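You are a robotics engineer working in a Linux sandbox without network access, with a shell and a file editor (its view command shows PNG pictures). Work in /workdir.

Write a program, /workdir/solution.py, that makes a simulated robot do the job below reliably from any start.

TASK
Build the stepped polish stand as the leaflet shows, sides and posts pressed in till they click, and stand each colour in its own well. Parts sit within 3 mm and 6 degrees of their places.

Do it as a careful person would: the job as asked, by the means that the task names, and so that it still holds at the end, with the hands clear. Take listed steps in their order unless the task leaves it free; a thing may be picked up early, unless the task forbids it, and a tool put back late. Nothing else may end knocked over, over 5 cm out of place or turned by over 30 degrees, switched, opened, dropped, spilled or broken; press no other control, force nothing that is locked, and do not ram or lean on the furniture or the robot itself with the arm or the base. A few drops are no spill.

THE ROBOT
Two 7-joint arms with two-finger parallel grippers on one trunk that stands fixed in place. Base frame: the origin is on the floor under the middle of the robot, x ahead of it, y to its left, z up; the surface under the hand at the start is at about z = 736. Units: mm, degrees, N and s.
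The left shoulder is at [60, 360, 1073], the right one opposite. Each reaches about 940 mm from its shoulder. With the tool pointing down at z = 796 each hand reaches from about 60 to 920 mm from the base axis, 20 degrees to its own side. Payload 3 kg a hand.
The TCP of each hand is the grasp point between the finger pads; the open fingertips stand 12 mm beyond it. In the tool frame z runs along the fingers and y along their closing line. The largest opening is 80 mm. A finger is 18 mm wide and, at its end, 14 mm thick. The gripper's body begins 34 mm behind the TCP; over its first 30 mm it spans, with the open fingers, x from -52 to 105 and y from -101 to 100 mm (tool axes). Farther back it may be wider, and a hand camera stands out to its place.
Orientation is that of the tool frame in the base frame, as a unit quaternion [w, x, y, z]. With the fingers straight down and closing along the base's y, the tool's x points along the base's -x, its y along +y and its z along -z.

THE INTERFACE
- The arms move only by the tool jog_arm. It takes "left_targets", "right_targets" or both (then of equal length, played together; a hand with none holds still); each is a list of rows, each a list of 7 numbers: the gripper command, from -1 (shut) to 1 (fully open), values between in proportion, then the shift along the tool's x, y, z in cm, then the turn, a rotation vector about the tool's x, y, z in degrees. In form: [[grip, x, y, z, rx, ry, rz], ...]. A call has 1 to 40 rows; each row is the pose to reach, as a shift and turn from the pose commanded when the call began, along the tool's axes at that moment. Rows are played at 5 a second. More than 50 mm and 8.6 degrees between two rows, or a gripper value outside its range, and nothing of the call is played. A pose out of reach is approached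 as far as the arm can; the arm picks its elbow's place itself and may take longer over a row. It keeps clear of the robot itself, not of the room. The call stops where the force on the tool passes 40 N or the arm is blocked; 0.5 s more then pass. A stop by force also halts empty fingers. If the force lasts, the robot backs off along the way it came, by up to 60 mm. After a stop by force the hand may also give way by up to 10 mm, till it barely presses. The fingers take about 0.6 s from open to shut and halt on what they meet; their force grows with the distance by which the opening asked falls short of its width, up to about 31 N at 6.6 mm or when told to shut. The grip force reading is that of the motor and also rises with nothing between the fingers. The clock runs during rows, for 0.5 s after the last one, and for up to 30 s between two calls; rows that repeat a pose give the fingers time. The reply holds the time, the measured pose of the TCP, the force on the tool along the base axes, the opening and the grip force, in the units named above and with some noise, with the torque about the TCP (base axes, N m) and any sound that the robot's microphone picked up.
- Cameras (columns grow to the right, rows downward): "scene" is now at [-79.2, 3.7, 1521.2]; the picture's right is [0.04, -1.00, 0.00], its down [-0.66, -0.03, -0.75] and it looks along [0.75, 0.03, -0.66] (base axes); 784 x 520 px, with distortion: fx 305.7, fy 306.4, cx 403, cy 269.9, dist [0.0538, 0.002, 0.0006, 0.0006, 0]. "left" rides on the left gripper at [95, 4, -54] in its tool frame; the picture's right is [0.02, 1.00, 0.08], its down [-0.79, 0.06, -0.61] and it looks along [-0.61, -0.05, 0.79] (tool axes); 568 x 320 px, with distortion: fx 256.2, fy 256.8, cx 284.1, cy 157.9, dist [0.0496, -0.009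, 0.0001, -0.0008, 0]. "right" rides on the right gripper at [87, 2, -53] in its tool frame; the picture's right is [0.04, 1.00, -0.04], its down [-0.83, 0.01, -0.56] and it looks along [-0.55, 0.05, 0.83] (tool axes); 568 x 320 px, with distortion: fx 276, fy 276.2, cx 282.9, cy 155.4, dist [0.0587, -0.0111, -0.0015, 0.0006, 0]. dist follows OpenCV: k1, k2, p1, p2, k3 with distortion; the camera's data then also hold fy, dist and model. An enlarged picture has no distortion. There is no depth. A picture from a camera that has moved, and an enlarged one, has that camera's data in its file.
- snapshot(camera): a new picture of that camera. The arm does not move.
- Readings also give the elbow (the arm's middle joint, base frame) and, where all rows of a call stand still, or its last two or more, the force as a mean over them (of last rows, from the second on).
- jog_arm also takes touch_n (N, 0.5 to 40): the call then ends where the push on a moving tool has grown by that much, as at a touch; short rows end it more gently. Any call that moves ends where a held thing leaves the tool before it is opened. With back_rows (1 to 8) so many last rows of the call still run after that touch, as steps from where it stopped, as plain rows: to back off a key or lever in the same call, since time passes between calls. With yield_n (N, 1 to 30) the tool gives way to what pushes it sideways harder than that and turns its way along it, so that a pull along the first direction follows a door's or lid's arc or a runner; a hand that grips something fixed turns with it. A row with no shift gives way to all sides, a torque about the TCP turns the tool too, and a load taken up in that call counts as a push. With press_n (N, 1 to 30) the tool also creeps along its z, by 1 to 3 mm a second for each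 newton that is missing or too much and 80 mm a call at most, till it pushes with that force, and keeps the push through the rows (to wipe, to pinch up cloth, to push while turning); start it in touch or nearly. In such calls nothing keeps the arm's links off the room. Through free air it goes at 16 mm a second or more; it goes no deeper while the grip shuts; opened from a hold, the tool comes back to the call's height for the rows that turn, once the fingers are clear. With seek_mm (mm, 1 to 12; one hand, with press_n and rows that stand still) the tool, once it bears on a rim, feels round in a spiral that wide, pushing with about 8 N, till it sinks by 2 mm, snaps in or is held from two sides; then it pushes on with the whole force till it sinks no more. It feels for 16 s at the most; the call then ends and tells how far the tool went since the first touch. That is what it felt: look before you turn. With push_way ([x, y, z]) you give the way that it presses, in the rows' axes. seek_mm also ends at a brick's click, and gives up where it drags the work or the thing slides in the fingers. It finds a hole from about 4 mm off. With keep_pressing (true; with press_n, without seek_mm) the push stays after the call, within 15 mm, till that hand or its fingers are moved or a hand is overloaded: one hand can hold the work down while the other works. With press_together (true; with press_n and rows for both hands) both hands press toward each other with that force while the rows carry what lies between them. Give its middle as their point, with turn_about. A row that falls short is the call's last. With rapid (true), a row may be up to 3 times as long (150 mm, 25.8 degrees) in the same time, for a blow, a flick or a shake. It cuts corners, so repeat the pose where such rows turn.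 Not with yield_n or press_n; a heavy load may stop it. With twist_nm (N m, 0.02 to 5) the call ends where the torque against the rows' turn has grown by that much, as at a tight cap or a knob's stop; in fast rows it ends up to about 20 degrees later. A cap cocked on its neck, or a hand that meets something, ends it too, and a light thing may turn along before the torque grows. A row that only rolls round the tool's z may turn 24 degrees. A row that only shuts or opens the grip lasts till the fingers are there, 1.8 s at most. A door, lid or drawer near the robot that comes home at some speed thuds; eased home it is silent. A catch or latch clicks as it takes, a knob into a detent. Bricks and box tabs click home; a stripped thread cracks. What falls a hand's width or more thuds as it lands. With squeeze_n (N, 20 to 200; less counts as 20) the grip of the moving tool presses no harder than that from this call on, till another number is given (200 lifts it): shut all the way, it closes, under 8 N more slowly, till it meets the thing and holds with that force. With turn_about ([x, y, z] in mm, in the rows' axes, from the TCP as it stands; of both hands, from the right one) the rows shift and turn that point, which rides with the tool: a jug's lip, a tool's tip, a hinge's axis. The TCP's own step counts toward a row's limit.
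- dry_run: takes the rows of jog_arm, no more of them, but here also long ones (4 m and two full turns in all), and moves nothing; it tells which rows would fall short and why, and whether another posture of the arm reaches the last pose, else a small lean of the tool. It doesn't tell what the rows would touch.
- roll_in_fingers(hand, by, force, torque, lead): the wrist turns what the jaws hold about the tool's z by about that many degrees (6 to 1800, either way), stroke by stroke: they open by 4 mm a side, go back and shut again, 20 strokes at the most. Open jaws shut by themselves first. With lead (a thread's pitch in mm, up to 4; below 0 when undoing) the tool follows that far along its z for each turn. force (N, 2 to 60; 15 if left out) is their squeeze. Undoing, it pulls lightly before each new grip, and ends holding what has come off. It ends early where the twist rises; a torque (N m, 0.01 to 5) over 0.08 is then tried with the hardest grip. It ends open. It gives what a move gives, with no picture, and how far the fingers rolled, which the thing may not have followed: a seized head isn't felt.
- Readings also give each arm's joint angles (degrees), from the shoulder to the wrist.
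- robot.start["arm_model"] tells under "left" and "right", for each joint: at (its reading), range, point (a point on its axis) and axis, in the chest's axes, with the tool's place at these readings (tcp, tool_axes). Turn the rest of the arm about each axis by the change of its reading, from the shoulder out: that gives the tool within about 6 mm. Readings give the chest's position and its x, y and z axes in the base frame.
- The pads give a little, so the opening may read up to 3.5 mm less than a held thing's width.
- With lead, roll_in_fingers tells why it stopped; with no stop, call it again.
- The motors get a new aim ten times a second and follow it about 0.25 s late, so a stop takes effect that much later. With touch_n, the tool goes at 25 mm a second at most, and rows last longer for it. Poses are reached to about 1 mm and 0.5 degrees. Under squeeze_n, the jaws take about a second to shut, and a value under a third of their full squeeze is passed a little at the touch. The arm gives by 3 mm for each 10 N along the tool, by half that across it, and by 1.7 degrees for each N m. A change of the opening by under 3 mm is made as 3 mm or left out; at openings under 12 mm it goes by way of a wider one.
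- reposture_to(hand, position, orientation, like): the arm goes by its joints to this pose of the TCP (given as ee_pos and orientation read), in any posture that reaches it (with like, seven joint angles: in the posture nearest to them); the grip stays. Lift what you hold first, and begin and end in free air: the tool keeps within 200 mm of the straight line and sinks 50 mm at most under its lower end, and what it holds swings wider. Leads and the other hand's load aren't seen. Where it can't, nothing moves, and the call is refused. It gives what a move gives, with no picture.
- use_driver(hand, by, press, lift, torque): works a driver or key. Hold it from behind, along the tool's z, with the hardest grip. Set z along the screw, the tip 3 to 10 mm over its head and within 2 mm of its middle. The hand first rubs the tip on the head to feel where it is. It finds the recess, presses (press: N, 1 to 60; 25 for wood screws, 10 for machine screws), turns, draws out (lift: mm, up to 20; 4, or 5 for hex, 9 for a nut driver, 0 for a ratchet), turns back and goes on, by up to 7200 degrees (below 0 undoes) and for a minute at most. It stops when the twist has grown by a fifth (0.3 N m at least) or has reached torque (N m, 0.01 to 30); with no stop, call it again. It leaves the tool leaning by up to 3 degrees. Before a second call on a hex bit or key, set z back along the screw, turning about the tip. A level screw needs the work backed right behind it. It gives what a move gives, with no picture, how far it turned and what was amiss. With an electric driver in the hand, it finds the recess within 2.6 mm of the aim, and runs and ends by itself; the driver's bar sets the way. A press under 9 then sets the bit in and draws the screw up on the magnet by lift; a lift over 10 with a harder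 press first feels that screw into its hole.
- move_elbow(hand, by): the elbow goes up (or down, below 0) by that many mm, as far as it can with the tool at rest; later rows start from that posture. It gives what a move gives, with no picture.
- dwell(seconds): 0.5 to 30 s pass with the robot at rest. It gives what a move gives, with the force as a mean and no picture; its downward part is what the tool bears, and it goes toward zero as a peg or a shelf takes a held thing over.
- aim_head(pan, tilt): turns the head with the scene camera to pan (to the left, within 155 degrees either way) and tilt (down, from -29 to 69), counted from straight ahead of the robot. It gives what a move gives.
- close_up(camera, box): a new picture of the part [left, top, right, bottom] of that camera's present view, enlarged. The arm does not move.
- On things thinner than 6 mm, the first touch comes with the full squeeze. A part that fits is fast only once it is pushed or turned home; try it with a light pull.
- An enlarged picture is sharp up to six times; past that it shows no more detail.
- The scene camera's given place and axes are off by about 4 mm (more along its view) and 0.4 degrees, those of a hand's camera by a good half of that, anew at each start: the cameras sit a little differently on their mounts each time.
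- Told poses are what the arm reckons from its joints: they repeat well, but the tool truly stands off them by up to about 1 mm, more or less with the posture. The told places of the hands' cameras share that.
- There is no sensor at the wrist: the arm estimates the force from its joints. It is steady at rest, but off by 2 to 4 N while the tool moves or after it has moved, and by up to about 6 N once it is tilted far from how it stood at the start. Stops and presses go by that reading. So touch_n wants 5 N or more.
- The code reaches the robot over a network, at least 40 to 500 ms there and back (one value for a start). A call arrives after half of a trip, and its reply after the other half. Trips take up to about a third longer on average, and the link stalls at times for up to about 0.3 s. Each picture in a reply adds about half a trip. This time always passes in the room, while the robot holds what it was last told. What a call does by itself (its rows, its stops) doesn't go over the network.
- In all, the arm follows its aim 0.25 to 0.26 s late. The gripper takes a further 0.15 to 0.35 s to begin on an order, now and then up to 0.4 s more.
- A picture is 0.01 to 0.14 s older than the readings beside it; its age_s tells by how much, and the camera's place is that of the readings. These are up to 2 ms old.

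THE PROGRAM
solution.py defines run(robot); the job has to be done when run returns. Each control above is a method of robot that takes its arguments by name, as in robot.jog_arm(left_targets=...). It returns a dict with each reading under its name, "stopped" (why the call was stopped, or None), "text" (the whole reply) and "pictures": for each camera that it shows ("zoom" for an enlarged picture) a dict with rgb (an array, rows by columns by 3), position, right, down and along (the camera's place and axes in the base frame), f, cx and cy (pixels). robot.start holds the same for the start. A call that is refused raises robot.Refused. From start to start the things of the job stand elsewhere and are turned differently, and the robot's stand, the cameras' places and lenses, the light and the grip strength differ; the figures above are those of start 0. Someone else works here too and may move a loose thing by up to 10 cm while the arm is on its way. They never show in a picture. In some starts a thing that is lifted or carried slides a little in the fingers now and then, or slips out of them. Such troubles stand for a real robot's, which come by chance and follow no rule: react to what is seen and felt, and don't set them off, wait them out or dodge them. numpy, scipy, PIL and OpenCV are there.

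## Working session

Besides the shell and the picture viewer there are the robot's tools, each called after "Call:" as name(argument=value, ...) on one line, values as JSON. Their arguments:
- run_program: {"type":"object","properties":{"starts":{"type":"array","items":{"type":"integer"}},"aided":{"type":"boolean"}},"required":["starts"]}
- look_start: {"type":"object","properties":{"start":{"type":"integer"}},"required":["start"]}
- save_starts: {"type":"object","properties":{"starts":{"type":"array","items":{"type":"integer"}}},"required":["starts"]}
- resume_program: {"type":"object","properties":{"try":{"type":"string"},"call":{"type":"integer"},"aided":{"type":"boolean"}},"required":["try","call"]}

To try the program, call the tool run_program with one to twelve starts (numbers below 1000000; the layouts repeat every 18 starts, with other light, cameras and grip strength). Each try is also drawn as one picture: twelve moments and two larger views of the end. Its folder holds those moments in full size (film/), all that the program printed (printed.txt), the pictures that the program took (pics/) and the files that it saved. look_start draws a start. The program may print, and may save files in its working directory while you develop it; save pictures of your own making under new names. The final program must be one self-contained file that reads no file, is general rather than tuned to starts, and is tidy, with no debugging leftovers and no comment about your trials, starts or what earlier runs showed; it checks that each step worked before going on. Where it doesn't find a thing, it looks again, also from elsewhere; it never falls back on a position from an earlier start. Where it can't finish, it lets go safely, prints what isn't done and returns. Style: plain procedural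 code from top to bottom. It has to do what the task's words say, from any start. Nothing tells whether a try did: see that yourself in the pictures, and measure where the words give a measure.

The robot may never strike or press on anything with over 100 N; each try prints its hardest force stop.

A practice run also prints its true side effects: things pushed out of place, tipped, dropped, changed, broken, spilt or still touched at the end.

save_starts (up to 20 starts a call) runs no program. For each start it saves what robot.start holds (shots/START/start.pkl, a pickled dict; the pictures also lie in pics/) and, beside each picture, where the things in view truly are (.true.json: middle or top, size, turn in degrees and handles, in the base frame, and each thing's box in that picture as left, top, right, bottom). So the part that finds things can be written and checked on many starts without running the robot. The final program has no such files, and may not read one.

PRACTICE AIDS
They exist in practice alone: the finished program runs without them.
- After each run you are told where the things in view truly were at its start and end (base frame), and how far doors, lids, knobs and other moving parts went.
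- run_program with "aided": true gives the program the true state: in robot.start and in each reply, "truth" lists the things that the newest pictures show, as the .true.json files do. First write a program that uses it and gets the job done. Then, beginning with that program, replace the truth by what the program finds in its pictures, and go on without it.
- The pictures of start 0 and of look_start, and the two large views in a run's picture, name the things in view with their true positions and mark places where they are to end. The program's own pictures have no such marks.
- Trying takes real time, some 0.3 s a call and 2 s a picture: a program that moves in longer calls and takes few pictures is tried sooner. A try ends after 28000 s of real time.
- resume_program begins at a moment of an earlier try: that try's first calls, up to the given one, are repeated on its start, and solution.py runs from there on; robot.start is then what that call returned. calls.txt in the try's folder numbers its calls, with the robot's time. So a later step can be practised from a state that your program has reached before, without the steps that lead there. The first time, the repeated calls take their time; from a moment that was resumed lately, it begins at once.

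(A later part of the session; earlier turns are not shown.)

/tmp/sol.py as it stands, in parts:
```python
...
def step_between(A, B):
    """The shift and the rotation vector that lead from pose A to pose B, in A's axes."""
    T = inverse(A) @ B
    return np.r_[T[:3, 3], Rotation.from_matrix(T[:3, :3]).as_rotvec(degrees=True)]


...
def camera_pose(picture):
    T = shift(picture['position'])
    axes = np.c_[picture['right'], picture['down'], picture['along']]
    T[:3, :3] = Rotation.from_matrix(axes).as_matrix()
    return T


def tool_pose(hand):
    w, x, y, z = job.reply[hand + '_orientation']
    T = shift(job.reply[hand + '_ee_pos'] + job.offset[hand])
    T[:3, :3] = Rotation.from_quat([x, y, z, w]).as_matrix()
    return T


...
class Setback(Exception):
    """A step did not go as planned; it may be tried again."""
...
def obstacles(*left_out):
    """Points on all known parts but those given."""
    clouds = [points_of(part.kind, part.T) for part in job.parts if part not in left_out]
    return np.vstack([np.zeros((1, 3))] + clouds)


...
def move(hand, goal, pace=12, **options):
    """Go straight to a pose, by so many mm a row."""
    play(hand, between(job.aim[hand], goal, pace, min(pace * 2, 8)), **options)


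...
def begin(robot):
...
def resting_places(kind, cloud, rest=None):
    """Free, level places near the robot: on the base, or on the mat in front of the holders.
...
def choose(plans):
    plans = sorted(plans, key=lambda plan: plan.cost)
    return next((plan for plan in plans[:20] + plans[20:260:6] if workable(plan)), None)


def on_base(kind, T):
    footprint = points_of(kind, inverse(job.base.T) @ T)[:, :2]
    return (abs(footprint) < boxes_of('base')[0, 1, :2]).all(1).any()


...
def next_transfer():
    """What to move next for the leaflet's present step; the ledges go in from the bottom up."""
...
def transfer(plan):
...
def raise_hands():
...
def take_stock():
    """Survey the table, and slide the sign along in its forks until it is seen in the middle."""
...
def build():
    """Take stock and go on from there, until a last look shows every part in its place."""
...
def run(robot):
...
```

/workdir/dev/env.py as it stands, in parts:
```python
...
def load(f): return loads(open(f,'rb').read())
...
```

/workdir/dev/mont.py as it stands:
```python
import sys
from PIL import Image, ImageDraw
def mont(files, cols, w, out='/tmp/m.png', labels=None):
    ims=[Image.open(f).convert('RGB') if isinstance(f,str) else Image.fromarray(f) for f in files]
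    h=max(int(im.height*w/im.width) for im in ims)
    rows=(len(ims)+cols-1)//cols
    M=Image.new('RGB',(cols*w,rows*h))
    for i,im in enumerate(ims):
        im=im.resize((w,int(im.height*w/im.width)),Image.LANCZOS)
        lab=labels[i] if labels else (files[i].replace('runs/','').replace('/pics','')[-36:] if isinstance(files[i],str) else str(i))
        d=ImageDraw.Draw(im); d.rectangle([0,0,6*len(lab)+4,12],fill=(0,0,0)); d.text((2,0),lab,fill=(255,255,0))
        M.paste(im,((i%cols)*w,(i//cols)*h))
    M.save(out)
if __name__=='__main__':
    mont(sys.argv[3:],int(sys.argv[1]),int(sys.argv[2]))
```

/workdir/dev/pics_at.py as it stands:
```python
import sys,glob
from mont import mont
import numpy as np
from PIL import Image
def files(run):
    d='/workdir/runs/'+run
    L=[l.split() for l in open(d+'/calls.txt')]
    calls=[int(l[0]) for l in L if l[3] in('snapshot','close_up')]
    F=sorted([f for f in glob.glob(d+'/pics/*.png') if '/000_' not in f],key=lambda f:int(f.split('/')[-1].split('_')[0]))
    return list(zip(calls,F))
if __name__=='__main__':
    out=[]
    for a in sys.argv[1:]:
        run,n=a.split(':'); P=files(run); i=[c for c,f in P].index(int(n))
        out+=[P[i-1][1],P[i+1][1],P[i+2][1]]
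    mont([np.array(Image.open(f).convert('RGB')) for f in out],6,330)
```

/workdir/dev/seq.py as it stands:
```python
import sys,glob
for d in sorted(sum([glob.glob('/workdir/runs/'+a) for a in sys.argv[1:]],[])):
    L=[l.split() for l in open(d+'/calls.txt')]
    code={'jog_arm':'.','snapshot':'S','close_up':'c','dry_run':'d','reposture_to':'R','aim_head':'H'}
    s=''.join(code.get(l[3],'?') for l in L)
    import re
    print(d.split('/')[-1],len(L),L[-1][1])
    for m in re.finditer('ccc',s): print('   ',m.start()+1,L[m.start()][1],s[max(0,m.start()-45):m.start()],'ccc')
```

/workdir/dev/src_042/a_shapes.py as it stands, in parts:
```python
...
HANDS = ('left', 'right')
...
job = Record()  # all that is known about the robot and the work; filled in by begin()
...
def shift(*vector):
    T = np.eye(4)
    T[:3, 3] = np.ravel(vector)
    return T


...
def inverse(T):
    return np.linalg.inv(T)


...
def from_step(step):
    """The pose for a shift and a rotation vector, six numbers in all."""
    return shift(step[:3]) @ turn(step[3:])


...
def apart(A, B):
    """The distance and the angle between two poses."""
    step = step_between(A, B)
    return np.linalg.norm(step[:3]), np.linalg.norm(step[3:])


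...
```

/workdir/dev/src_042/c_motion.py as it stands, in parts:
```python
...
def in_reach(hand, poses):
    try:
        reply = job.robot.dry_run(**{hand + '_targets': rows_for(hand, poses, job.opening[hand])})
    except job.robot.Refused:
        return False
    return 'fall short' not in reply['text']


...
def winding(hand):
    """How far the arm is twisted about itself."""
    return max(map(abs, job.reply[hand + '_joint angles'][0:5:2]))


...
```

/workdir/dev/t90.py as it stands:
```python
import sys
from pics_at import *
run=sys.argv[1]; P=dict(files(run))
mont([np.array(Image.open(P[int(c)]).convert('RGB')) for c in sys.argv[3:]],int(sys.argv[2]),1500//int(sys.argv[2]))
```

```bash
cd /workdir/dev && sed -n '1,60p' src/b_vision.py; sed -n '380,600p' src/b_vision.py; sed -n '250,291p' src/a_shapes.py
```

```text
# ---------------------------------------------------------------- pictures

DIRECTIONS = 12  # bins for the direction of an edge in a picture


def camera_pose(picture):
    T = shift(picture['position'])
    axes = np.c_[picture['right'], picture['down'], picture['along']]
    T[:3, :3] = Rotation.from_matrix(axes).as_matrix()
    return T


def tool_pose(hand):
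    w, x, y, z = job.reply[hand + '_orientation']
    T = shift(job.reply[hand + '_ee_pos'] + job.offset[hand])
    T[:3, :3] = Rotation.from_quat([x, y, z, w]).as_matrix()
    return T


def finger_gap(hand):
    return job.reply[hand + '_finger_gap']


def arm_boxes(hand, camera):
    """What of an arm may stand in a camera's view, as poses with their boxes."""
    tool, boxes = tool_pose(hand), hand_boxes(hand, finger_gap(hand))
    wrist = wrist_of(hand, tool)[1]
    x, y, z = job.reply[hand + '_elbow'] - wrist
    forearm = shift(wrist) @ turn(Z, bearing((x, y))) @ turn(Y, -bearing((np.hypot(x, y), z)))
    sleeve = np.array([((-55, -65, -60), (np.linalg.norm((x, y, z)) + 55, 65, 60))])
    return [(tool, boxes[FINGERS])] if hand == camera else [(tool, boxes), (forearm, sleeve)]


def make_view(camera, picture):
    rgb = np.asarray(picture['rgb'], np.float32)
    hands = arm_boxes('left', camera) + arm_boxes('right', camera)
    return Record(camera=camera, rgb=rgb, image=cv2.GaussianBlur(rgb, (0, 0), 0.9),
                  T=shift(job.offset[camera]) @ camera_pose(picture) @ job.correction[camera],
                  focal=(picture['f'], picture.get('fy', picture['f'])),
                  centre=(picture['cx'] - 0.5, picture['cy'] - 0.5), dist=picture.get('dist'),
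                  size=np.array(rgb.shape[1::-1]), hands=hands, edge_distance=None)


def project(view, points):
    """The pixels of points; those behind the camera land far outside the picture."""
    d = (points - view.T[:3, 3]) @ view.T[:3, :3]
    depth = np.maximum(d[..., 2], 1e-3)
    x, y = np.clip(d[..., 0] / depth, -2, 2), np.clip(d[..., 1] / depth, -2, 2)
    if view.dist is not None:
        k1, k2, p1, p2, k3 = view.dist
        r2 = np.minimum(x * x + y * y, 3)
        gain = 1 + r2 * (k1 + r2 * (k2 + r2 * k3))
        x, y = (x * gain + 2 * p1 * x * y + p2 * (r2 + 2 * x * x),
                y * gain + p1 * (r2 + 2 * y * y) + 2 * p2 * x * y)
    return np.stack([x, y], -1) * view.focal + view.centre


def in_picture(view, pixels, border=3):
    return min(support([base], [view]) for view in views)


# ---------------------------------------------------------------- finding parts on the mat

CELL = 6
SPACE = np.arange(-270, 340, CELL), np.arange(-540, 540, CELL), np.arange(-8, 200, CELL)
TURNS = {'side': 30000, 'post': 6000, 'sign': 30000, 'ledge': 15000, 'bottle': 300}


def tinted_poses(kind, view, spots, rests):
    """The poses, of all rests at all spots, at which the picture has the part's tint."""
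    tint, poses = SHAPES[kind].tint, []
    core = SHAPES[kind].core * size_of(kind) if tint != 'odd' else ()
    mask = tint and tint_mask(view, tint)
    for rest in rests:
        left, misses = spots, np.zeros(len(spots))
        for point in core:
            pixels = project(view, left + apply(rest, point))
            misses = misses + ~(mask[cells(view, pixels)] & in_picture(view, pixels))
            left, misses = left[misses <= len(core) / 4], misses[misses <= len(core) / 4]
        batch = np.tile(rest, (len(left), 1, 1))
        batch[:, :3, 3] += left
        poses.append(batch)
    return np.concatenate(poses)


def best_poses(kind, poses, view, slack, count):
    """The poses that match the picture best."""
    every = max(1, len(SHAPES[kind].edges) // 45)
    if len(poses) > 3000:
        poses = poses[np.argsort(-likeness(kind, poses, view, slack, every))[:3000]]
    return distinct(poses[np.argsort(-likeness(kind, poses, view, slack))], 2 * slack, count)


def overlaps(part):
    points = points_of(part.kind, part.T)
    return any(gap_to(boxes_of(other.kind), apply(inverse(other.T), points)) < -3.5
               or gap_to(boxes_of(other.kind), apply(inverse(other.T), points.mean(0)[None])) < 2
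               for other in job.parts if other is not part)


def free_spots(xs, ys):
    """A grid of places on the table or the base, given in the mat's frame, that no part covers."""
    spots = apply(job.mat, grid(xs, ys, [0]))
    for part in job.parts:
        if part is job.base:
            spots[covered(part, spots + 4 * Z)] += BASE_TOP * job.scale * Z
        else:
            spots = spots[~covered(part, spots + 4 * Z)]
    return spots


def upright_guesses(kind, views):
    """Likely places for parts of that kind that stand on the table or the base."""
    spacing = 2.5 if kind in ('bottle', 'post') else 3.5
    spots = free_spots(np.arange(-270, 220, spacing), np.arange(-520, 520, spacing))
    step = min(15, np.degrees(8 / np.ptp(SHAPES[kind].points[:, :2])))
    span = 180 if kind == 'sign' else 360 / SYMMETRY[kind]  # its two faces look alike
    rests = [turn(Z, yaw) for yaw in np.arange(0, span, step) + bearing(job.mat[:3, 0]) - 90]
    for view in views[:7]:
        shown = spots[in_picture(view, project(view, spots + 30 * Z))]
        shown = shown[np.linalg.norm(shown - view.T[:3, 3], axis=1) < 2.3 * view.focal[0]]
        poses = tinted_poses(kind, view, shown, rests)
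        for T in best_poses(kind, poses, view, spacing, 10 + 2 * missing(kind)):
            guess = new_part(kind, T)
            if not overlaps(guess) and fit_on_mat([guess], views) > 0.3:
                yield guess


def tinted_points(kind, points, views):
    """Which points show a kind's tint in most of the views that can see them."""
    yes, no, against = np.zeros(len(points)), np.zeros(len(points)), []
    for view in views:
        pixels = project(view, points)
        tinted = tint_mask(view, SHAPES[kind].tint)[cells(view, pixels)]
        yes += in_picture(view, pixels) & tinted
        against.append(in_picture(view, pixels) & ~tinted)
    for view, plain in zip(views, against):
        no[plain & (yes > 2)] += ~hidden(points[plain & (yes > 2)], view, job.base)
    return (yes > 2) & (yes > 2.4 * no)


def likely_space(kind, views):
    """Maps of the space over the table: where a missing part may be, and where it may rest."""
    points, size = apply(job.mat, grid(*SPACE)), [len(axis) for axis in SPACE]
    solid = np.any([covered(part, points) for part in job.parts], 0).reshape(size)
    solid[:, :, 0] = True
    tinted = tinted_points(kind, points, views).reshape(size)
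    if kind == 'sign':  # its band is too slight to fill the cells
        tinted = distance_transform_edt(~tinted) < 1.5
    (leaflet,) = (part for part in job.parts if part.kind == 'leaflet')
    margin = 25 if kind == 'bottle' else 5
    x, y, _ = apply(inverse(leaflet.T), points).T
    exposed = ((x < -margin) | (abs(y) > 210 + margin)).reshape(size)
    return tinted & exposed & ~solid, CELL * distance_transform_edt(~solid) < 45


def poses_within(kind, space, low):
    """Poses, turned any way, that have a shape's core in that space and its lowest point low."""
    margin, found = 240 // CELL, []
    space, low = np.pad(space, margin), np.flatnonzero(np.pad(space & low, margin))
    turns = Rotation.from_quat(job.random.normal(size=(TURNS[kind], 4))).as_matrix()
    cores = SHAPES[kind].core * size_of(kind) @ turns.transpose(0, 2, 1)
    lowest = cores[np.arange(len(turns)), cores[..., 2].argmin(1)]
    offsets = np.rint((cores - lowest[:, None]) / CELL).astype(int)
    for k, steps in enumerate(offsets @ space.strides):
        left, misses = low, 0
        for step in steps:
            misses = misses + ~space.take(left + step)
            left, misses = left[misses <= len(steps) / 6], misses[misses <= len(steps) / 6]
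        found.append(left * len(turns) + k)
    note('   cells', len(low), 'poses', sum(map(len, found)))
    index, k = np.divmod(job.random.permutation(np.concatenate(found))[:500000], len(turns))
    poses = np.tile(np.eye(4), (len(k), 1, 1))
    poses[:, :3, :3] = turns[k]
    poses[:, :3, 3] = CELL * (np.c_[np.unravel_index(index, space.shape)] - margin) - lowest[k]
    return job.mat @ shift([axis[0] for axis in SPACE]) @ poses


def fallen_guesses(kind, views):
    """Likely poses for parts of that kind that lie or lean in any way."""
    poses = poses_within(kind, *likely_space(kind, views))
    for samples, keep in ((14, 15000), (50, 3000)):
        poses = poses[np.argsort(-agreement(kind, poses, views, 5, samples))[:keep]]
    centre, extent = shift(SHAPES[kind].core.mean(0) * job.scale), SHAPES[kind].points.var(0)
    thin, _, long = np.eye(3)[np.argsort(extent)]
    spread = np.r_[1, 1, 1, np.degrees((extent.sum() - extent) ** -0.5)] / 2
    for T in distinct(poses, 12, 30):
        changes = [turn(long, roll) @ turn(thin, flip)
                   for roll in range(0, 360, 12) for flip in (0, 180)]
        for slack in (4, 4, 3, 3, 2, 2, 1.5):
            near = T @ centre @ np.array(changes) @ inverse(centre)
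            T = near[np.argmax(agreement(kind, near, views, slack, 50))]
            steps = job.random.normal(size=(120, 6)) * spread * slack
            changes = [np.eye(4), *map(from_step, steps)]
        guess = new_part(kind, T)
        if fit_freely(guess, views) > 0.3:
            yield guess


def agreement(kind, poses, views, slack, samples):
    """For each pose, its likeness in the views that show it best, judged by so many samples."""
    scores = np.zeros((len(views), len(poses)))
    middles = poses[:, :3] @ np.r_[points_of(kind, np.eye(4)).mean(0), 1]
    for score, view in zip(scores, views):
        shown = in_picture(view, project(view, middles))
        score[shown] = likeness(kind, poses[shown], view, slack, len(SHAPES[kind].edges) // samples)
    return np.sort(scores, 0)[-4:].mean(0)


def fit_freely(part, views):
    return fit([part], views, shift(points_of(part.kind, part.T).mean(0)), (3, 3, 3, 6, 6, 6))


def turn_aright(part, views):
    """Of a part's poses that have much the same outline, take the one that its details show.

    All looks at the part have a vote in that. Tells whether it was a new one.
    """
    centre, known, poses = shift(boxes_of(part.kind)[..., 2].max() / 2 * Z), part.T, []
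    for roll, flip in itertools.product((0, 90), (0, 180)):
        part.T = known @ centre @ turn(Z, roll) @ turn(X, flip) @ inverse(centre)
        poses.append(part.T)
        fit_freely(part, views)
        hits, shown = edges_confirmed([part], views)
        headstand = part.kind != 'ledge' and part.T[2, 2] < -0.99
        part.votes[len(poses) - 1] += hits - 0.5 * shown - 50 * headstand
    note('   aright', part.kind, part.votes)
    best = part.votes.argmax()
    part.T, part.votes = poses[best], part.votes[np.arange(4) ^ best]
    return best > 0


def admit(guess, views):
    """Add a guess to the known parts, unless it lives on the edges of a like part behind it."""
    alike = [part for part in job.parts if part.kind == guess.kind]
    before = edges_confirmed(alike, views)
    job.parts.append(guess)
    hits, shown = np.subtract(edges_confirmed(alike + [guess], views), before)
    if hits < 0.65 * shown: note('   admit', guess.kind, hits / shown, support([guess], views))  #D
    if hits < 0.56 * shown:
        job.parts.pop()
    return guess in job.parts


def find(kind, views, fallen):
    """Add missing parts of that kind to the known ones, the clearest first."""
    guesses = sorted(upright_guesses(kind, views), key=lambda guess: -support([guess], views))
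    for guess in guesses[:4 * missing(kind)] if kind == 'post' else ():
        if support([guess], views) < 0.7:  # one of its long edges is easily taken for another
            refit([guess], views)
    guesses += fallen_guesses(kind, views) if fallen else ()
    while missing(kind):
        guesses = [guess for guess in guesses if not overlaps(guess)]
        scores = [fit_on_mat([guess], views, (0.8,)) for guess in guesses]
        note('   best', kind, max(scores, default=0)) if fallen or missing(kind) == 1 or max(scores, default=0) < 0.7 else 0
        if max(scores, default=0) < (0.62 if fallen else 0.65):
            break
        best = guesses.pop(int(np.argmax(scores)))
        if admit(best, views) and (fallen or kind == 'post') and turn_aright(best, views):
            fit_on_mat([best], views, rise=1.0 * fallen)


def covered(part, points):
    local = apply(inverse(part.T), points)
    return np.any([((local > low) & (local < high)).all(1) for low, high in boxes_of(part.kind)], 0)


def distinct(poses, distance, count):
    """The first so many of the poses, no two of them much alike."""
    chosen = []
    while len(poses) and len(chosen) < count:
        chosen.append(poses[0])
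        change = abs(poses - poses[0])
        poses = poses[(change[:, :3, 3].max(1) > distance) | (change[:, :3, :3].max((1, 2)) > 0.4)]
    return chosen


def find_base(wide):
    """The base, roughly, and a close picture of it; its height is yet to be measured."""


def new_part(kind, T):
    return Record(kind=kind, T=T, placed=False, colour=None, votes=np.zeros(4))


def size_of(kind):
    return 1.0 if kind in ('leaflet', 'pads') else job.scale


def points_of(kind, T):
    return apply(T, SHAPES[kind].points * size_of(kind))


def boxes_of(kind):
    return SHAPES[kind].boxes * size_of(kind)


def gap_to(boxes, points):
    """The least distance from the points to the boxes; below 0 if one lies inside."""
    if not len(points):
        return np.inf
    out = np.maximum(boxes[:, None, 0] - points, points - boxes[:, None, 1])
    return (np.sqrt((np.maximum(out, 0) ** 2).sum(-1)) + np.minimum(out.max(-1), 0)).min()


FINGERS, BODY = slice(8), slice(8, None)  # among a hand's boxes


def hand_boxes(hand, opening):
    """Boxes round the fingers, the gripper, its camera and the last link, in the tool's frame."""
    y, camera = opening / 2, job.mount[hand][:3, 3]
    finger = np.array([((-9, y, -9), (9, y + 14, 12)), ((-10, y + 1, -16), (10, y + 18, -9)),
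                       ((-10, y + 1, -23), (10, y + 21.5, -16)),
                       ((-11, y + 1, -36), (11, y + 27, -23))])
    mirrored = np.sort(finger * (1, -1, 1), axis=1)
    body = [((-21, -102, -56), (21, 102, -34)), ((-31, -103, -101), (31, 103, -56)),
            ((-53, -26, -92), (-20, 26, -43)), (camera - (24, 18, 27), camera + (21, 18, 17)),
            ((30, -10, -104), (90, 10, -60)),
            ((-45, -28, -165), (45, 28, -100)), ((-28, -45, -165), (28, 45, -100)),
            ((0, 0, -165), (72, 72, -122))]
    return np.concatenate([finger, mirrored, body])
```

```bash
cd /workdir/dev && cat > replay.py <<'E'
"""Replays a CLEAN run offline: the program runs against a fake robot that serves the logged pictures. Needs shots/N/start.pkl."""
from env import *
import env, json, copy
from pics_at import files
class Done(Exception): pass
def raw(r,h):
    w,x,y,z=r[h+'_orientation']; T=shift(r[h+'_ee_pos']); T[:3,:3]=Rotation.from_quat([x,y,z,w]).as_matrix(); return T
class Fake:
    class Refused(Exception): pass
    def __init__(s,run,until):
        s.start=pickle.load(open('/workdir/shots/%s/start.pkl'%run.split('start')[1],'rb')); s.P=files(run); s.i=0; s.until=until
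        s.r={k:v for k,v in s.start.items() if k!='pictures'}; s.r.update(text='',stopped=None); s.cmd={h:raw(s.r,h) for h in HANDS}; s.width=0
        s.mount={h:inverse(s.cmd[h])@camera_pose(s.start['pictures'][h]) for h in HANDS}
        for h in HANDS: s.r[h+'_joint angles']=[0,0,0,130,0,55,0]
    def set(s,h,T):
        x,y,z,w=Rotation.from_matrix(T[:3,:3]).as_quat(); s.r[h+'_ee_pos']=T[:3,3].copy(); s.r[h+'_orientation']=[w,x,y,z]
    def jog_arm(s,**k):
        for h in HANDS:
            if h+'_targets' in k:
                row=np.array(k[h+'_targets'][-1]); s.cmd[h]=s.cmd[h]@from_step(np.r_[row[1:4]*10,row[4:]]); s.set(h,s.cmd[h])
                o=(row[0]+1)*40
                if o>0.1: s.r[h+'_finger_gap']=o
                elif s.width: s.r[h+'_finger_gap']=s.width; s.width=0
        return dict(s.r)
    def dry_run(s,**k): return dict(text='')
    def reposture_to(s,hand,position,orientation,like):
        s.r[hand+'_ee_pos']=np.array(position); s.r[hand+'_orientation']=orientation; s.cmd[hand]=raw(s.r,hand); return dict(s.r)
    def pic(s,name):
        c,f=s.P[s.i]; got=f[:-4].split('_')[-1]
        if c>s.until: raise Done()
        if got!=name:
            print('!! asked',name,'but call',c,'is',got)
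            if job.held and got=='zoom':
                job.parts.remove(job.held.part); s.r[job.held.hand+'_finger_gap']=0; job.held=None; raise Setback('lost (replay)')
            if got=='zoom': raise Setback('replay')
            raise Done()
        s.i+=1; p=json.load(open(f[:-3]+'json')); p['rgb']=np.array(Image.open(f).convert('RGB'))
        if name in HANDS:
            T=camera_pose(p)@inverse(s.mount[name]); print('[%d]'%c,name,'off',np.round(apart(T,s.cmd[name]),1)); s.set(name,T); job.reply=dict(s.r)
            if apart(T,s.cmd[name])[0]>3 or apart(T,s.cmd[name])[1]>2: s.cmd[name]=T; job.aim[name]=tool_pose(name)
        else: print('[%d]'%c,name)
        return dict(pictures={name:p})
    def snapshot(s,camera): return s.pic(camera)
    def close_up(s,camera,box): return s.pic('zoom')
G=env.grip
def grip(part,grasp,goal):
    job.robot.width=grasp.width; G(part,grasp,goal)
env.grip=grip
env.lower=lambda hand,by,pace:(move(hand,shift(-min(by,2.5)*Z)@job.aim[hand]),0)[1]
env.thread_in=lambda target:move(job.held.hand,target@job.held.T)
env.press_home=lambda:None
env.settle=lambda by:move(job.held.hand,shift(-by*Z)@job.aim[job.held.hand])
class _P(pickle.Pickler):
    def reducer_override(s,o):
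        if isinstance(o,Record): return __import__('types').SimpleNamespace,(),vars(o)
        return NotImplemented
def save(f):
    r=job.robot
    with open(f,'wb') as o: _P(o).dump(({k:v for k,v in vars(job).items() if k!='robot'},r.i,r.r,r.cmd))
def restore(f,run,until):
    d,i,r,cmd=load(f); vars(job).update(d); job.robot=Fake(run,until); job.robot.i,job.robot.r,job.robot.cmd=i,r,cmd
def go_on():
    while True:
        try: build(); return
        except Setback as e: print('SETBACK',e)
        except Done: return
if __name__=='__main__':
    begin(Fake(sys.argv[1],int(sys.argv[2])))
    N=env.next_transfer
    def nt():
        r=job.robot; save('/tmp/rp_%s_%d.pkl'%(sys.argv[1],r.P[min(r.i,len(r.P)-1)][0])); return N()
    env.next_transfer=nt
    go_on(); save('/tmp/rp_%s_end.pkl'%sys.argv[1])
E
export OMP_NUM_THREADS=1; grep -n "class Record" -A6 src/a_shapes.py; (timeout 560 python3 replay.py 042_start631 2000 > /tmp/r631.txt 2>&1 &); timeout 500 python3 replay.py 042_start635 190 > /tmp/r635.txt 2>&1; tail -42 /tmp/r635.txt | cut -c1-200
```

```text
19:class Record:
20-    """Some values under their names."""
21-
22-    def __init__(self, **values):
23-        vars(self).update(values)
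24-
25-
PLAN right post right cost 0.97 at [  0.     0.   154.69] tilt -25.0 w 15.67 None
[120] right off [0.7 0.1]
pick look 0.87 [ 0.94  0.04 -0.09  0.    0.   -2.44]
   aright post [169.08  35.57  85.54   8.05]
steer [0. 0. 0.]
gap 15.67 15.67 slack [ 0. -0. -0. -0. -0. -0.] [0.0, 0.0, 0.0]
[127] right off [1.  0.2]
[128] zoom
in hand 0.93 14.95 0.04 7.59
   slip [16.18  9.98] [ 0.07  0.34 -0.08 -0.15 -0.16  0.08] foot [0.34 0.8  0.05]
stand 0.95 [-0.29  0.07  0.31  0.  ] [-0.09  0.16  0.56  0.09] [-0.16 -0.22 -0.24] 97.74
[144] right off [1.9 0.4]
stand 0.9 [-0.98 -0.41  0.19 -0.47] [-1.05 -0.25  0.65 -0.37] [-0.16 -0.22 -0.25] 97.75
after 0.9 [-0.29  0.05 -0.22  0.1  -0.13 -0.04] right right post
PLAN sign left cost 2.58 at [ 0.   29.37 45.04] tilt -20.0 w 4.9 None
[148] left off [0.8 0.2]
pick look 0.85 [-0.94 -0.75  0.13  0.    0.    0.04]
steer [ 0.  0. -0.]
gap 4.9 4.9 slack [-0. -0. -0.  0.  0.  0.] [0.0, 0.0, 0.0]
[157] left off [1.6 0.4]
[158] zoom
in hand 0.79 15.45 0.39 93.28
   slip [55.28 46.91] [-0.29 -0.46 -0.31 -0.01 -0.12 -0.09] foot [-0.43 -0.26  0.45]
stand 0.89 [-0.7  -0.47 -0.31  0.09] [-1.57 -0.58  0.73 -0.3 ] [0.2  0.24 0.11] 97.68
[173] left off [1.3 0.2]
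stand 0.93 [ 0.25 -0.01 -0.15  0.08] [-1.29 -0.63  0.78 -0.24] [0.21 0.22 0.06] 97.65
after 0.93 [-0.01 -0.2  -0.    0.08  0.24  0.14] left sign
[175] zoom
[176] zoom
[177] zoom
stand from head 0.88 [ 0.71  0.47 -0.   -0.   -0.   -0.1 ]
after 0.94 [ 0.78 -0.34  0.12 -0.1  -0.68  0.05] scene sign
PLAN bottom ledge left cost 0.83 at [ 0.   0.  13.5] tilt -0.0 w 43.08 None
[180] left off [1.4 0.2]
pick look 0.96 [-0.7  -1.1   0.36  0.    0.    0.11]
steer [ 0.  0. -0.]
gap 43.08 43.08 slack [-0. -0. -0.  0.  0.  0.] [0.0, 0.0, 0.0]
[189] left off [1.  0.3]
[190] zoom
in hand 0.97 56.83 0.2 105.21
   slip [84.58 76.74] [ 0.25 -0.74 -0.34  0.03 -0.13 -0.23] foot [ 0.74 -0.22  0.34]
stand 0.94 [-0.11 -0.6   0.02 -0.36] [-0.65 -0.47  0.78 -0.79] [0.21 0.22 0.07] 97.65
```

```bash
cd /workdir/dev; cat > t91.py <<'E'
from replay import *
restore('/tmp/rp_042_start635_180.pkl','042_start635',198)
def ti(t): raise Setback('touch')
env.thread_in=ti
transfer(next_transfer())
print('held',job.held and job.held.T[:3,3], job.held.seats, job.aim['left'][:3,3])
part=job.held.part
def report():
    for name,f in (('set',set_downs),('lay',lay_downs)):
        P=f(part); print(name,len(P), choose(P) is not None)
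    print('places',[(np.round(step_between(job.mat,T)[[0,1,5]]),on_base('ledge',T)) for T in resting_places('ledge',obstacles(part))])
report()
raise_hands(); take_stock(); report(); save('/tmp/s635.pkl')
try: p=next_transfer(); print(p.target[:3,3],p.heir)
except Setback as e: print(e)
E
OMP_NUM_THREADS=1 python3 t91.py 2>&1 | tail -22 | cut -c1-900
```

```text
[180] left off [1.4 0.2]
pick look 0.96 [-0.7  -1.1   0.36  0.    0.    0.11]
steer [ 0.  0. -0.]
gap 43.08 43.08 slack [-0. -0. -0.  0.  0.  0.] [0.0, 0.0, 0.0]
[189] left off [1.  0.3]
[190] zoom
in hand 0.97 56.83 0.2 105.21
   slip [84.58 76.74] [ 0.25 -0.74 -0.34  0.03 -0.13 -0.23] foot [ 0.74 -0.22  0.34]
stand 0.94 [-0.11 -0.6   0.02 -0.36] [-0.65 -0.47  0.78 -0.79] [0.21 0.22 0.07] 97.65
MISFIT touch
held [-0.74  0.25 13.16] False [670.27  54.55 832.32]
set 0 False
lay 0 False
places [(array([-127.,   -0.,   -0.]), np.False_)]
[196] zoom
[197] zoom
[198] zoom
stand from head 0.9 [ 0.04  0.32 -0.    0.    0.    0.47]
set 0 False
lay 0 False
places [(array([-127.,   -0.,   -0.]), np.False_)]
no way was found to fetch the bottom ledge
```

```bash
sleep 240; cd /workdir/dev; grep -n "SETBACK\|!!\|PLAN" /tmp/r631.txt | cut -c1-150 | tail -32; tail -5 /tmp/r631.txt; python3 seq.py 042_start631 | head -12; python3 -c "
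from pics_at import *
print([(c,f.split('_')[-1][0]) for c,f in files('042_start631') if 590<c<800])"
```

```text
26:PLAN stage sign right cost 10.73 at [  0.   -95.93  48.45] tilt 45.0 w 4.85 None
35:PLAN left side right cost 2.26 at [ 0.    0.   50.39] tilt 10.0 w 8.72 None
48:PLAN right side right cost 3.04 at [ 0.    0.   50.39] tilt 5.0 w 8.72 None
61:PLAN left post right cost 0.71 at [  0.    0.  153.1] tilt -15.0 w 15.5 None
75:PLAN right post right cost 0.46 at [  0.    0.  153.1] tilt -5.0 w 15.5 None
89:PLAN sign right cost 2.09 at [ 0.    0.   44.57] tilt 30.0 w 4.85 None
107:PLAN bottom ledge left cost 1.42 at [ 0.   0.  13.5] tilt -0.0 w 42.64 None
120:PLAN middle ledge left cost 3.12 at [-2.07  0.   18.5 ] tilt -15.0 w 16.65 None
133:PLAN top ledge left cost 6.21 at [-2.74  0.   18.93] tilt -20.0 w 16.65 None
146:PLAN bottle 1 of the top ledge right cost 1.69 at [ 0.    0.   60.64] tilt -30.0 w 16.47 None
159:PLAN bottle 2 of the top ledge right cost 4.47 at [ 0.    0.   60.64] tilt -30.0 w 16.47 None
172:PLAN bottle 3 of the top ledge left cost 3.31 at [ 0.    0.   60.64] tilt -30.0 w 16.47 None
185:PLAN bottle 4 of the top ledge right cost 4.56 at [ 0.    0.   60.64] tilt -30.0 w 16.47 None
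198:PLAN bottle 1 of the middle ledge right cost 1.54 at [ 0.    0.   60.64] tilt -20.0 w 16.47 None
203:!! asked right but call 449 is zoom
204:SETBACK lost (replay)
228:PLAN stage bottle right cost 0.46 at [ 0.    0.   60.64] tilt -0.0 w 16.47 None
237:PLAN pass bottle right cost 7.87 at [-2.24  1.12 11.67] tilt -89.01 w 27.61 [ 0.    0.   60.64]
248:PLAN pass bottle right cost 5.64 at [0.06 0.69 3.43] tilt -88.87 w 27.61 [ 0.    0.   60.64]
258:PLAN stage bottle left cost 0.2 at [ 0.   -0.   60.64] tilt 0.0 w 16.47 None
264:PLAN stage bottle left cost 0.2 at [-0.32  0.39 62.07] tilt -0.62 w 16.47 None
265:!! asked left but call 551 is zoom
266:SETBACK lost (replay)
271:!! asked left but call 556 is right
[551] zoom
[552] zoom
[553] zoom
stand from head 0.94 [ 0.05  0.03  0.   -0.    0.    0.02]
!! asked left but call 556 is right
042_start631 907 1825.6
    16 52.0 ..Scc.S.S..S.S. ccc
    268 522.1 ...............Sd.S........Sc..............S. ccc
    449 845.1 ........S.d.S......Sc............Sd.S........ ccc
    551 1078.7 .........Scdd.Sc..SS........d.Sc............. ccc
    680 1284.5 .......Sd.S........Sc............Sd.S........ ccc
    763 1478.5 ....Sc..........Sd.S........Sc............S.. ccc
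    841 1674.8 .S..........Scdd.Sc..SS.....d.Sc............. ccc
    856 1700.1 d.Sc..SS.....d.Sc.............cccd.S......... ccc
    869 1742.3 d.Sc.............cccd.S.........ccc.S.S..S.S. ccc
    872 1748.7 c.............cccd.S.........ccc.S.S..S.S.ccc ccc
    875 1755.6 ...........cccd.S.........ccc.S.S..S.S.cccccc ccc
[(601, 'r'), (604, 'r'), (610, 'r'), (611, 'z'), (621, 'r'), (624, 'r'), (631, 'r'), (632, 'z'), (642, 'r'), (645, 'r'), (654, 'r'), (655, 'z'), (668, 'r'), (671, 'r'), (680, 'z'), (681, 'z'), (682, 'z'), (684, 'l'), (686, 'l'), (689, 'r'), (691, 'r'), (694, 'l'), (696, 'l'), (698, 'l'), (700, 'l'), (704, 'r'), (706, 'r'), (708, 'r'), (710, 'r'), (713, 'r'), (722, 'r'), (723, 'z'), (734, 'r'), (737, 'r'), (746, 'r'), (747, 'z'), (760, 'r'), (763, 'z'), (764, 'z'), (765, 'z'), (767, 'l'), (769, 'l'), (772, 'r'), (774, 'r'), (777, 'l'), (779, 'l'), (781, 'l'), (783, 'l'), (786, 'r'), (788, 'r'), (790, 'r'), (792, 'r'), (797, 'l')]
```

```bash
cd /workdir/dev; python3 -c "
from pics_at import *
print([(c,f.split('_')[-1][0]) for c,f in files('042_start631') if 790<c<875])"; python3 t90.py 042_start631 3 842 845 857 860 862 865 867 869 870; sed -n 203,266p /tmp/r631.txt | cut -c1-170
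```

```text
[(792, 'r'), (797, 'l'), (808, 'l'), (809, 'z'), (813, 'l'), (814, 'z'), (817, 'l'), (818, 'r'), (826, 'r'), (827, 'z'), (841, 'z'), (842, 'z'), (843, 'z'), (846, 'r'), (856, 'z'), (857, 'z'), (858, 'z'), (860, 'l'), (862, 'l'), (865, 'r'), (867, 'r'), (869, 'z'), (870, 'z'), (871, 'z'), (872, 'z'), (873, 'z'), (874, 'z')]
!! asked right but call 449 is zoom
SETBACK lost (replay)
[449] zoom
[450] zoom
[451] zoom
stand from head 0.93 [-0.25  0.55 -0.    0.   -0.   -0.09]
[453] left off [0.8 0.4]
[455] left off [2.5 0.2]
[458] right off [0.6 0.2]
[460] right off [1.  0.1]
   best bottle 0.51
missing {'bottle': 1}
[463] left off [2.  0.1]
[465] left off [1.3 0.2]
[467] left off [2.4 0.3]
[469] left off [0.7 0.3]
[472] right off [0.7 0.2]
[474] right off [0.9 0.3]
[476] right off [0.5 0.4]
[478] right off [0.2 0.1]
   cells 44445 poses 5747713
   best bottle 0.77
   aright bottle [146.07 -81.54 146.07 -81.54]
missing {}
after 0.9 [ 0.82  0.8   0.23 -0.06 -0.65  0.09] scene sign
PLAN stage bottle right cost 0.46 at [ 0.    0.   60.64] tilt -0.0 w 16.47 None
[481] right off [0.8 0.3]
pick look 0.88 [0.15 0.47 0.11 0.   0.   0.3 ]
steer [ 0. -0.  0.]
gap 16.47 16.47 slack [ 0. -0.  0. -0. -0. -0.] [0.0, 0.0, 0.0]
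[487] right off [0.2 0.2]
[488] zoom
in hand 0.89 20.31 0.9 0.86
   slip [15.9   8.31] [ 0.15  0.02  0.16 -0.03 -0.07 -0.  ] foot [-0.08  0.05 -0.15]
PLAN pass bottle right cost 7.87 at [-2.24  1.12 11.67] tilt -89.01 w 27.61 [ 0.    0.   60.64]
[504] right off [0.8 0.1]
pick look 0.7 [-0.28 -0.58  0.44 -0.06  0.03  0.  ]
   aright bottle [159.08 -87.04 159.08 -87.04]
steer [ 0. -0.  0.]
gap 27.61 27.61 slack [ 0.  -0.   2.2  0.  -0.   0. ] [0.0, 0.0, 0.0]
[515] right off [1.8 0.1]
[516] zoom
in hand 0.57 8.6 0.51 45.58
   slip [13.12 15.34] [-8.2  -0.64 -0.22  0.03 -0.14  0.07] foot [-0.31 -0.54  8.2 ]
TURNED
PLAN pass bottle right cost 5.64 at [0.06 0.69 3.43] tilt -88.87 w 27.61 [ 0.    0.   60.64]
[520] right off [0.8 0.3]
[521] zoom
in hand 0.38 8.88 0.22 45.51
   slip [-5.5  15.71] [-7.83 -0.62 -1.56  0.09  0.11  0.23] foot [-1.55  0.12  7.86]
[524] left off [ 1.4 29.9]
[525] right off [0.8 0.3]
meet look 0.67 [ 0.64  0.89  0.26  1.33 -0.46  0.11]
steer [0. 0. 0.]
gap 16.47 16.47 slack [ 0.  0.  0. -0.  0.  0.] [0.0, 0.0, 0.0]
PLAN stage bottle left cost 0.2 at [ 0.   -0.   60.64] tilt 0.0 w 16.47 None
[536] left off [  1.5 134.9]
[537] zoom
in hand 0.75 41.62 0.73 17.69
   slip [-10.14  25.42] [   0.07   -0.49    1.43   -0.85    0.01 -134.87] foot [ 0.72  0.23 -1.42]
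TURNED 134.87
PLAN stage bottle left cost 0.2 at [-0.32  0.39 62.07] tilt -0.62 w 16.47 None
!! asked left but call 551 is zoom
SETBACK lost (replay)Traceback (most recent call last):
  File "/workdir/dev/t90.py", line 4, in <module>
    mont([np.array(Image.open(P[int(c)]).convert('RGB')) for c in sys.argv[3:]],int(sys.argv[2]),1500//int(sys.argv[2]))
                              ~^^^^^^^^
KeyError: 845
```

View /tmp/m.png

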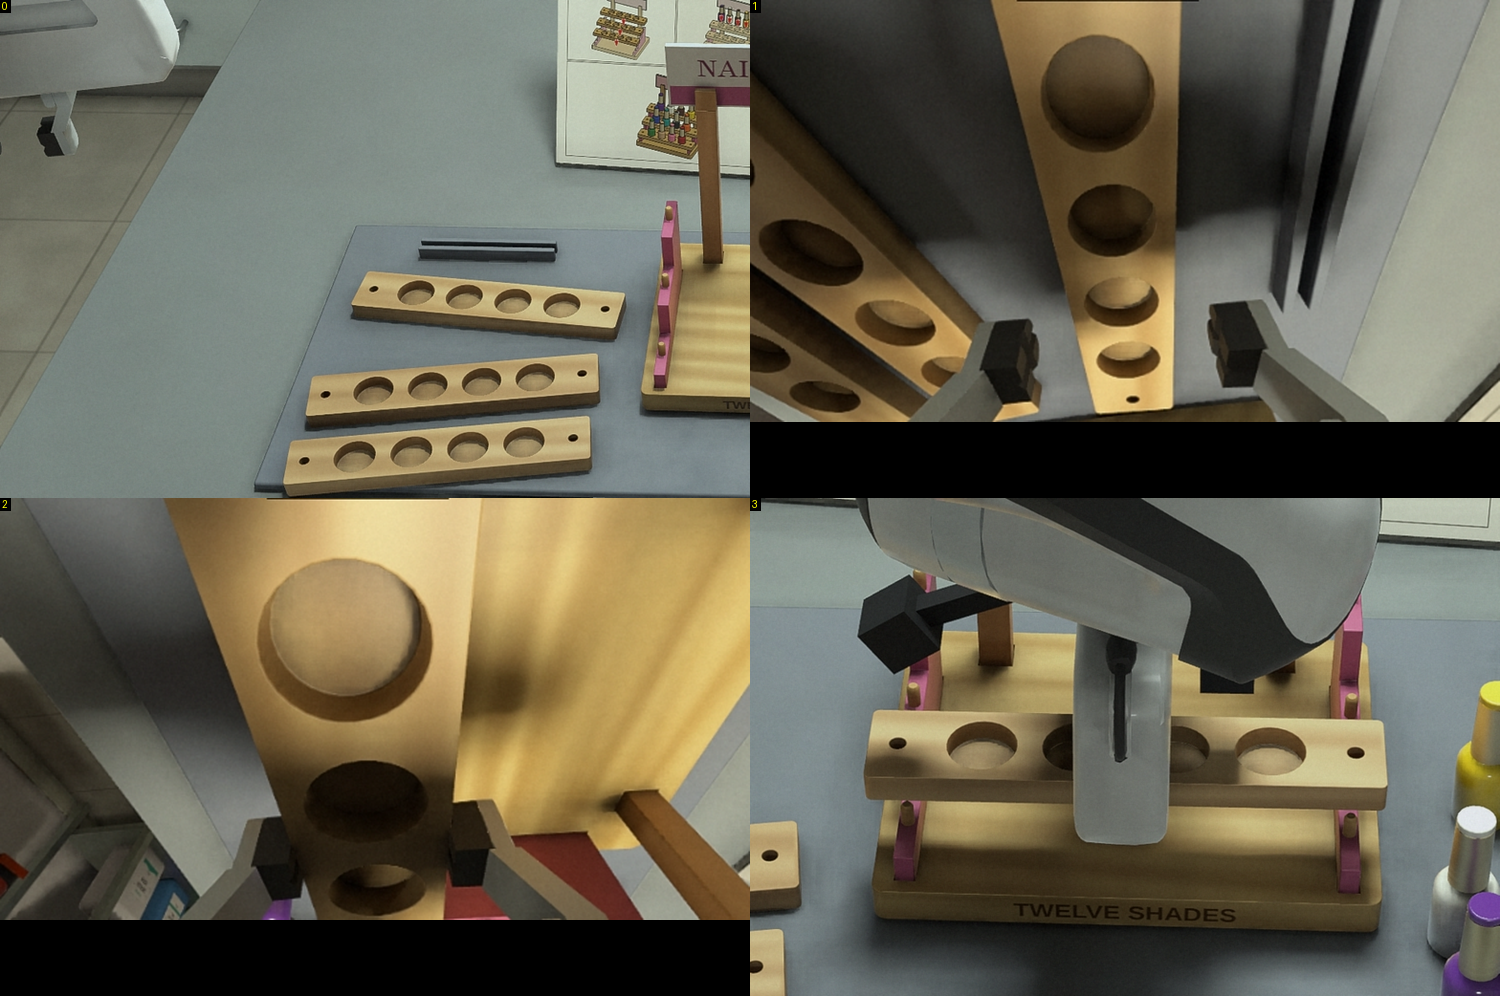

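```bash
cd /workdir/dev; python3 t90.py 042_start631 3 680 763 841 846 857 865 867 869 870
```

```text
(no output)
```

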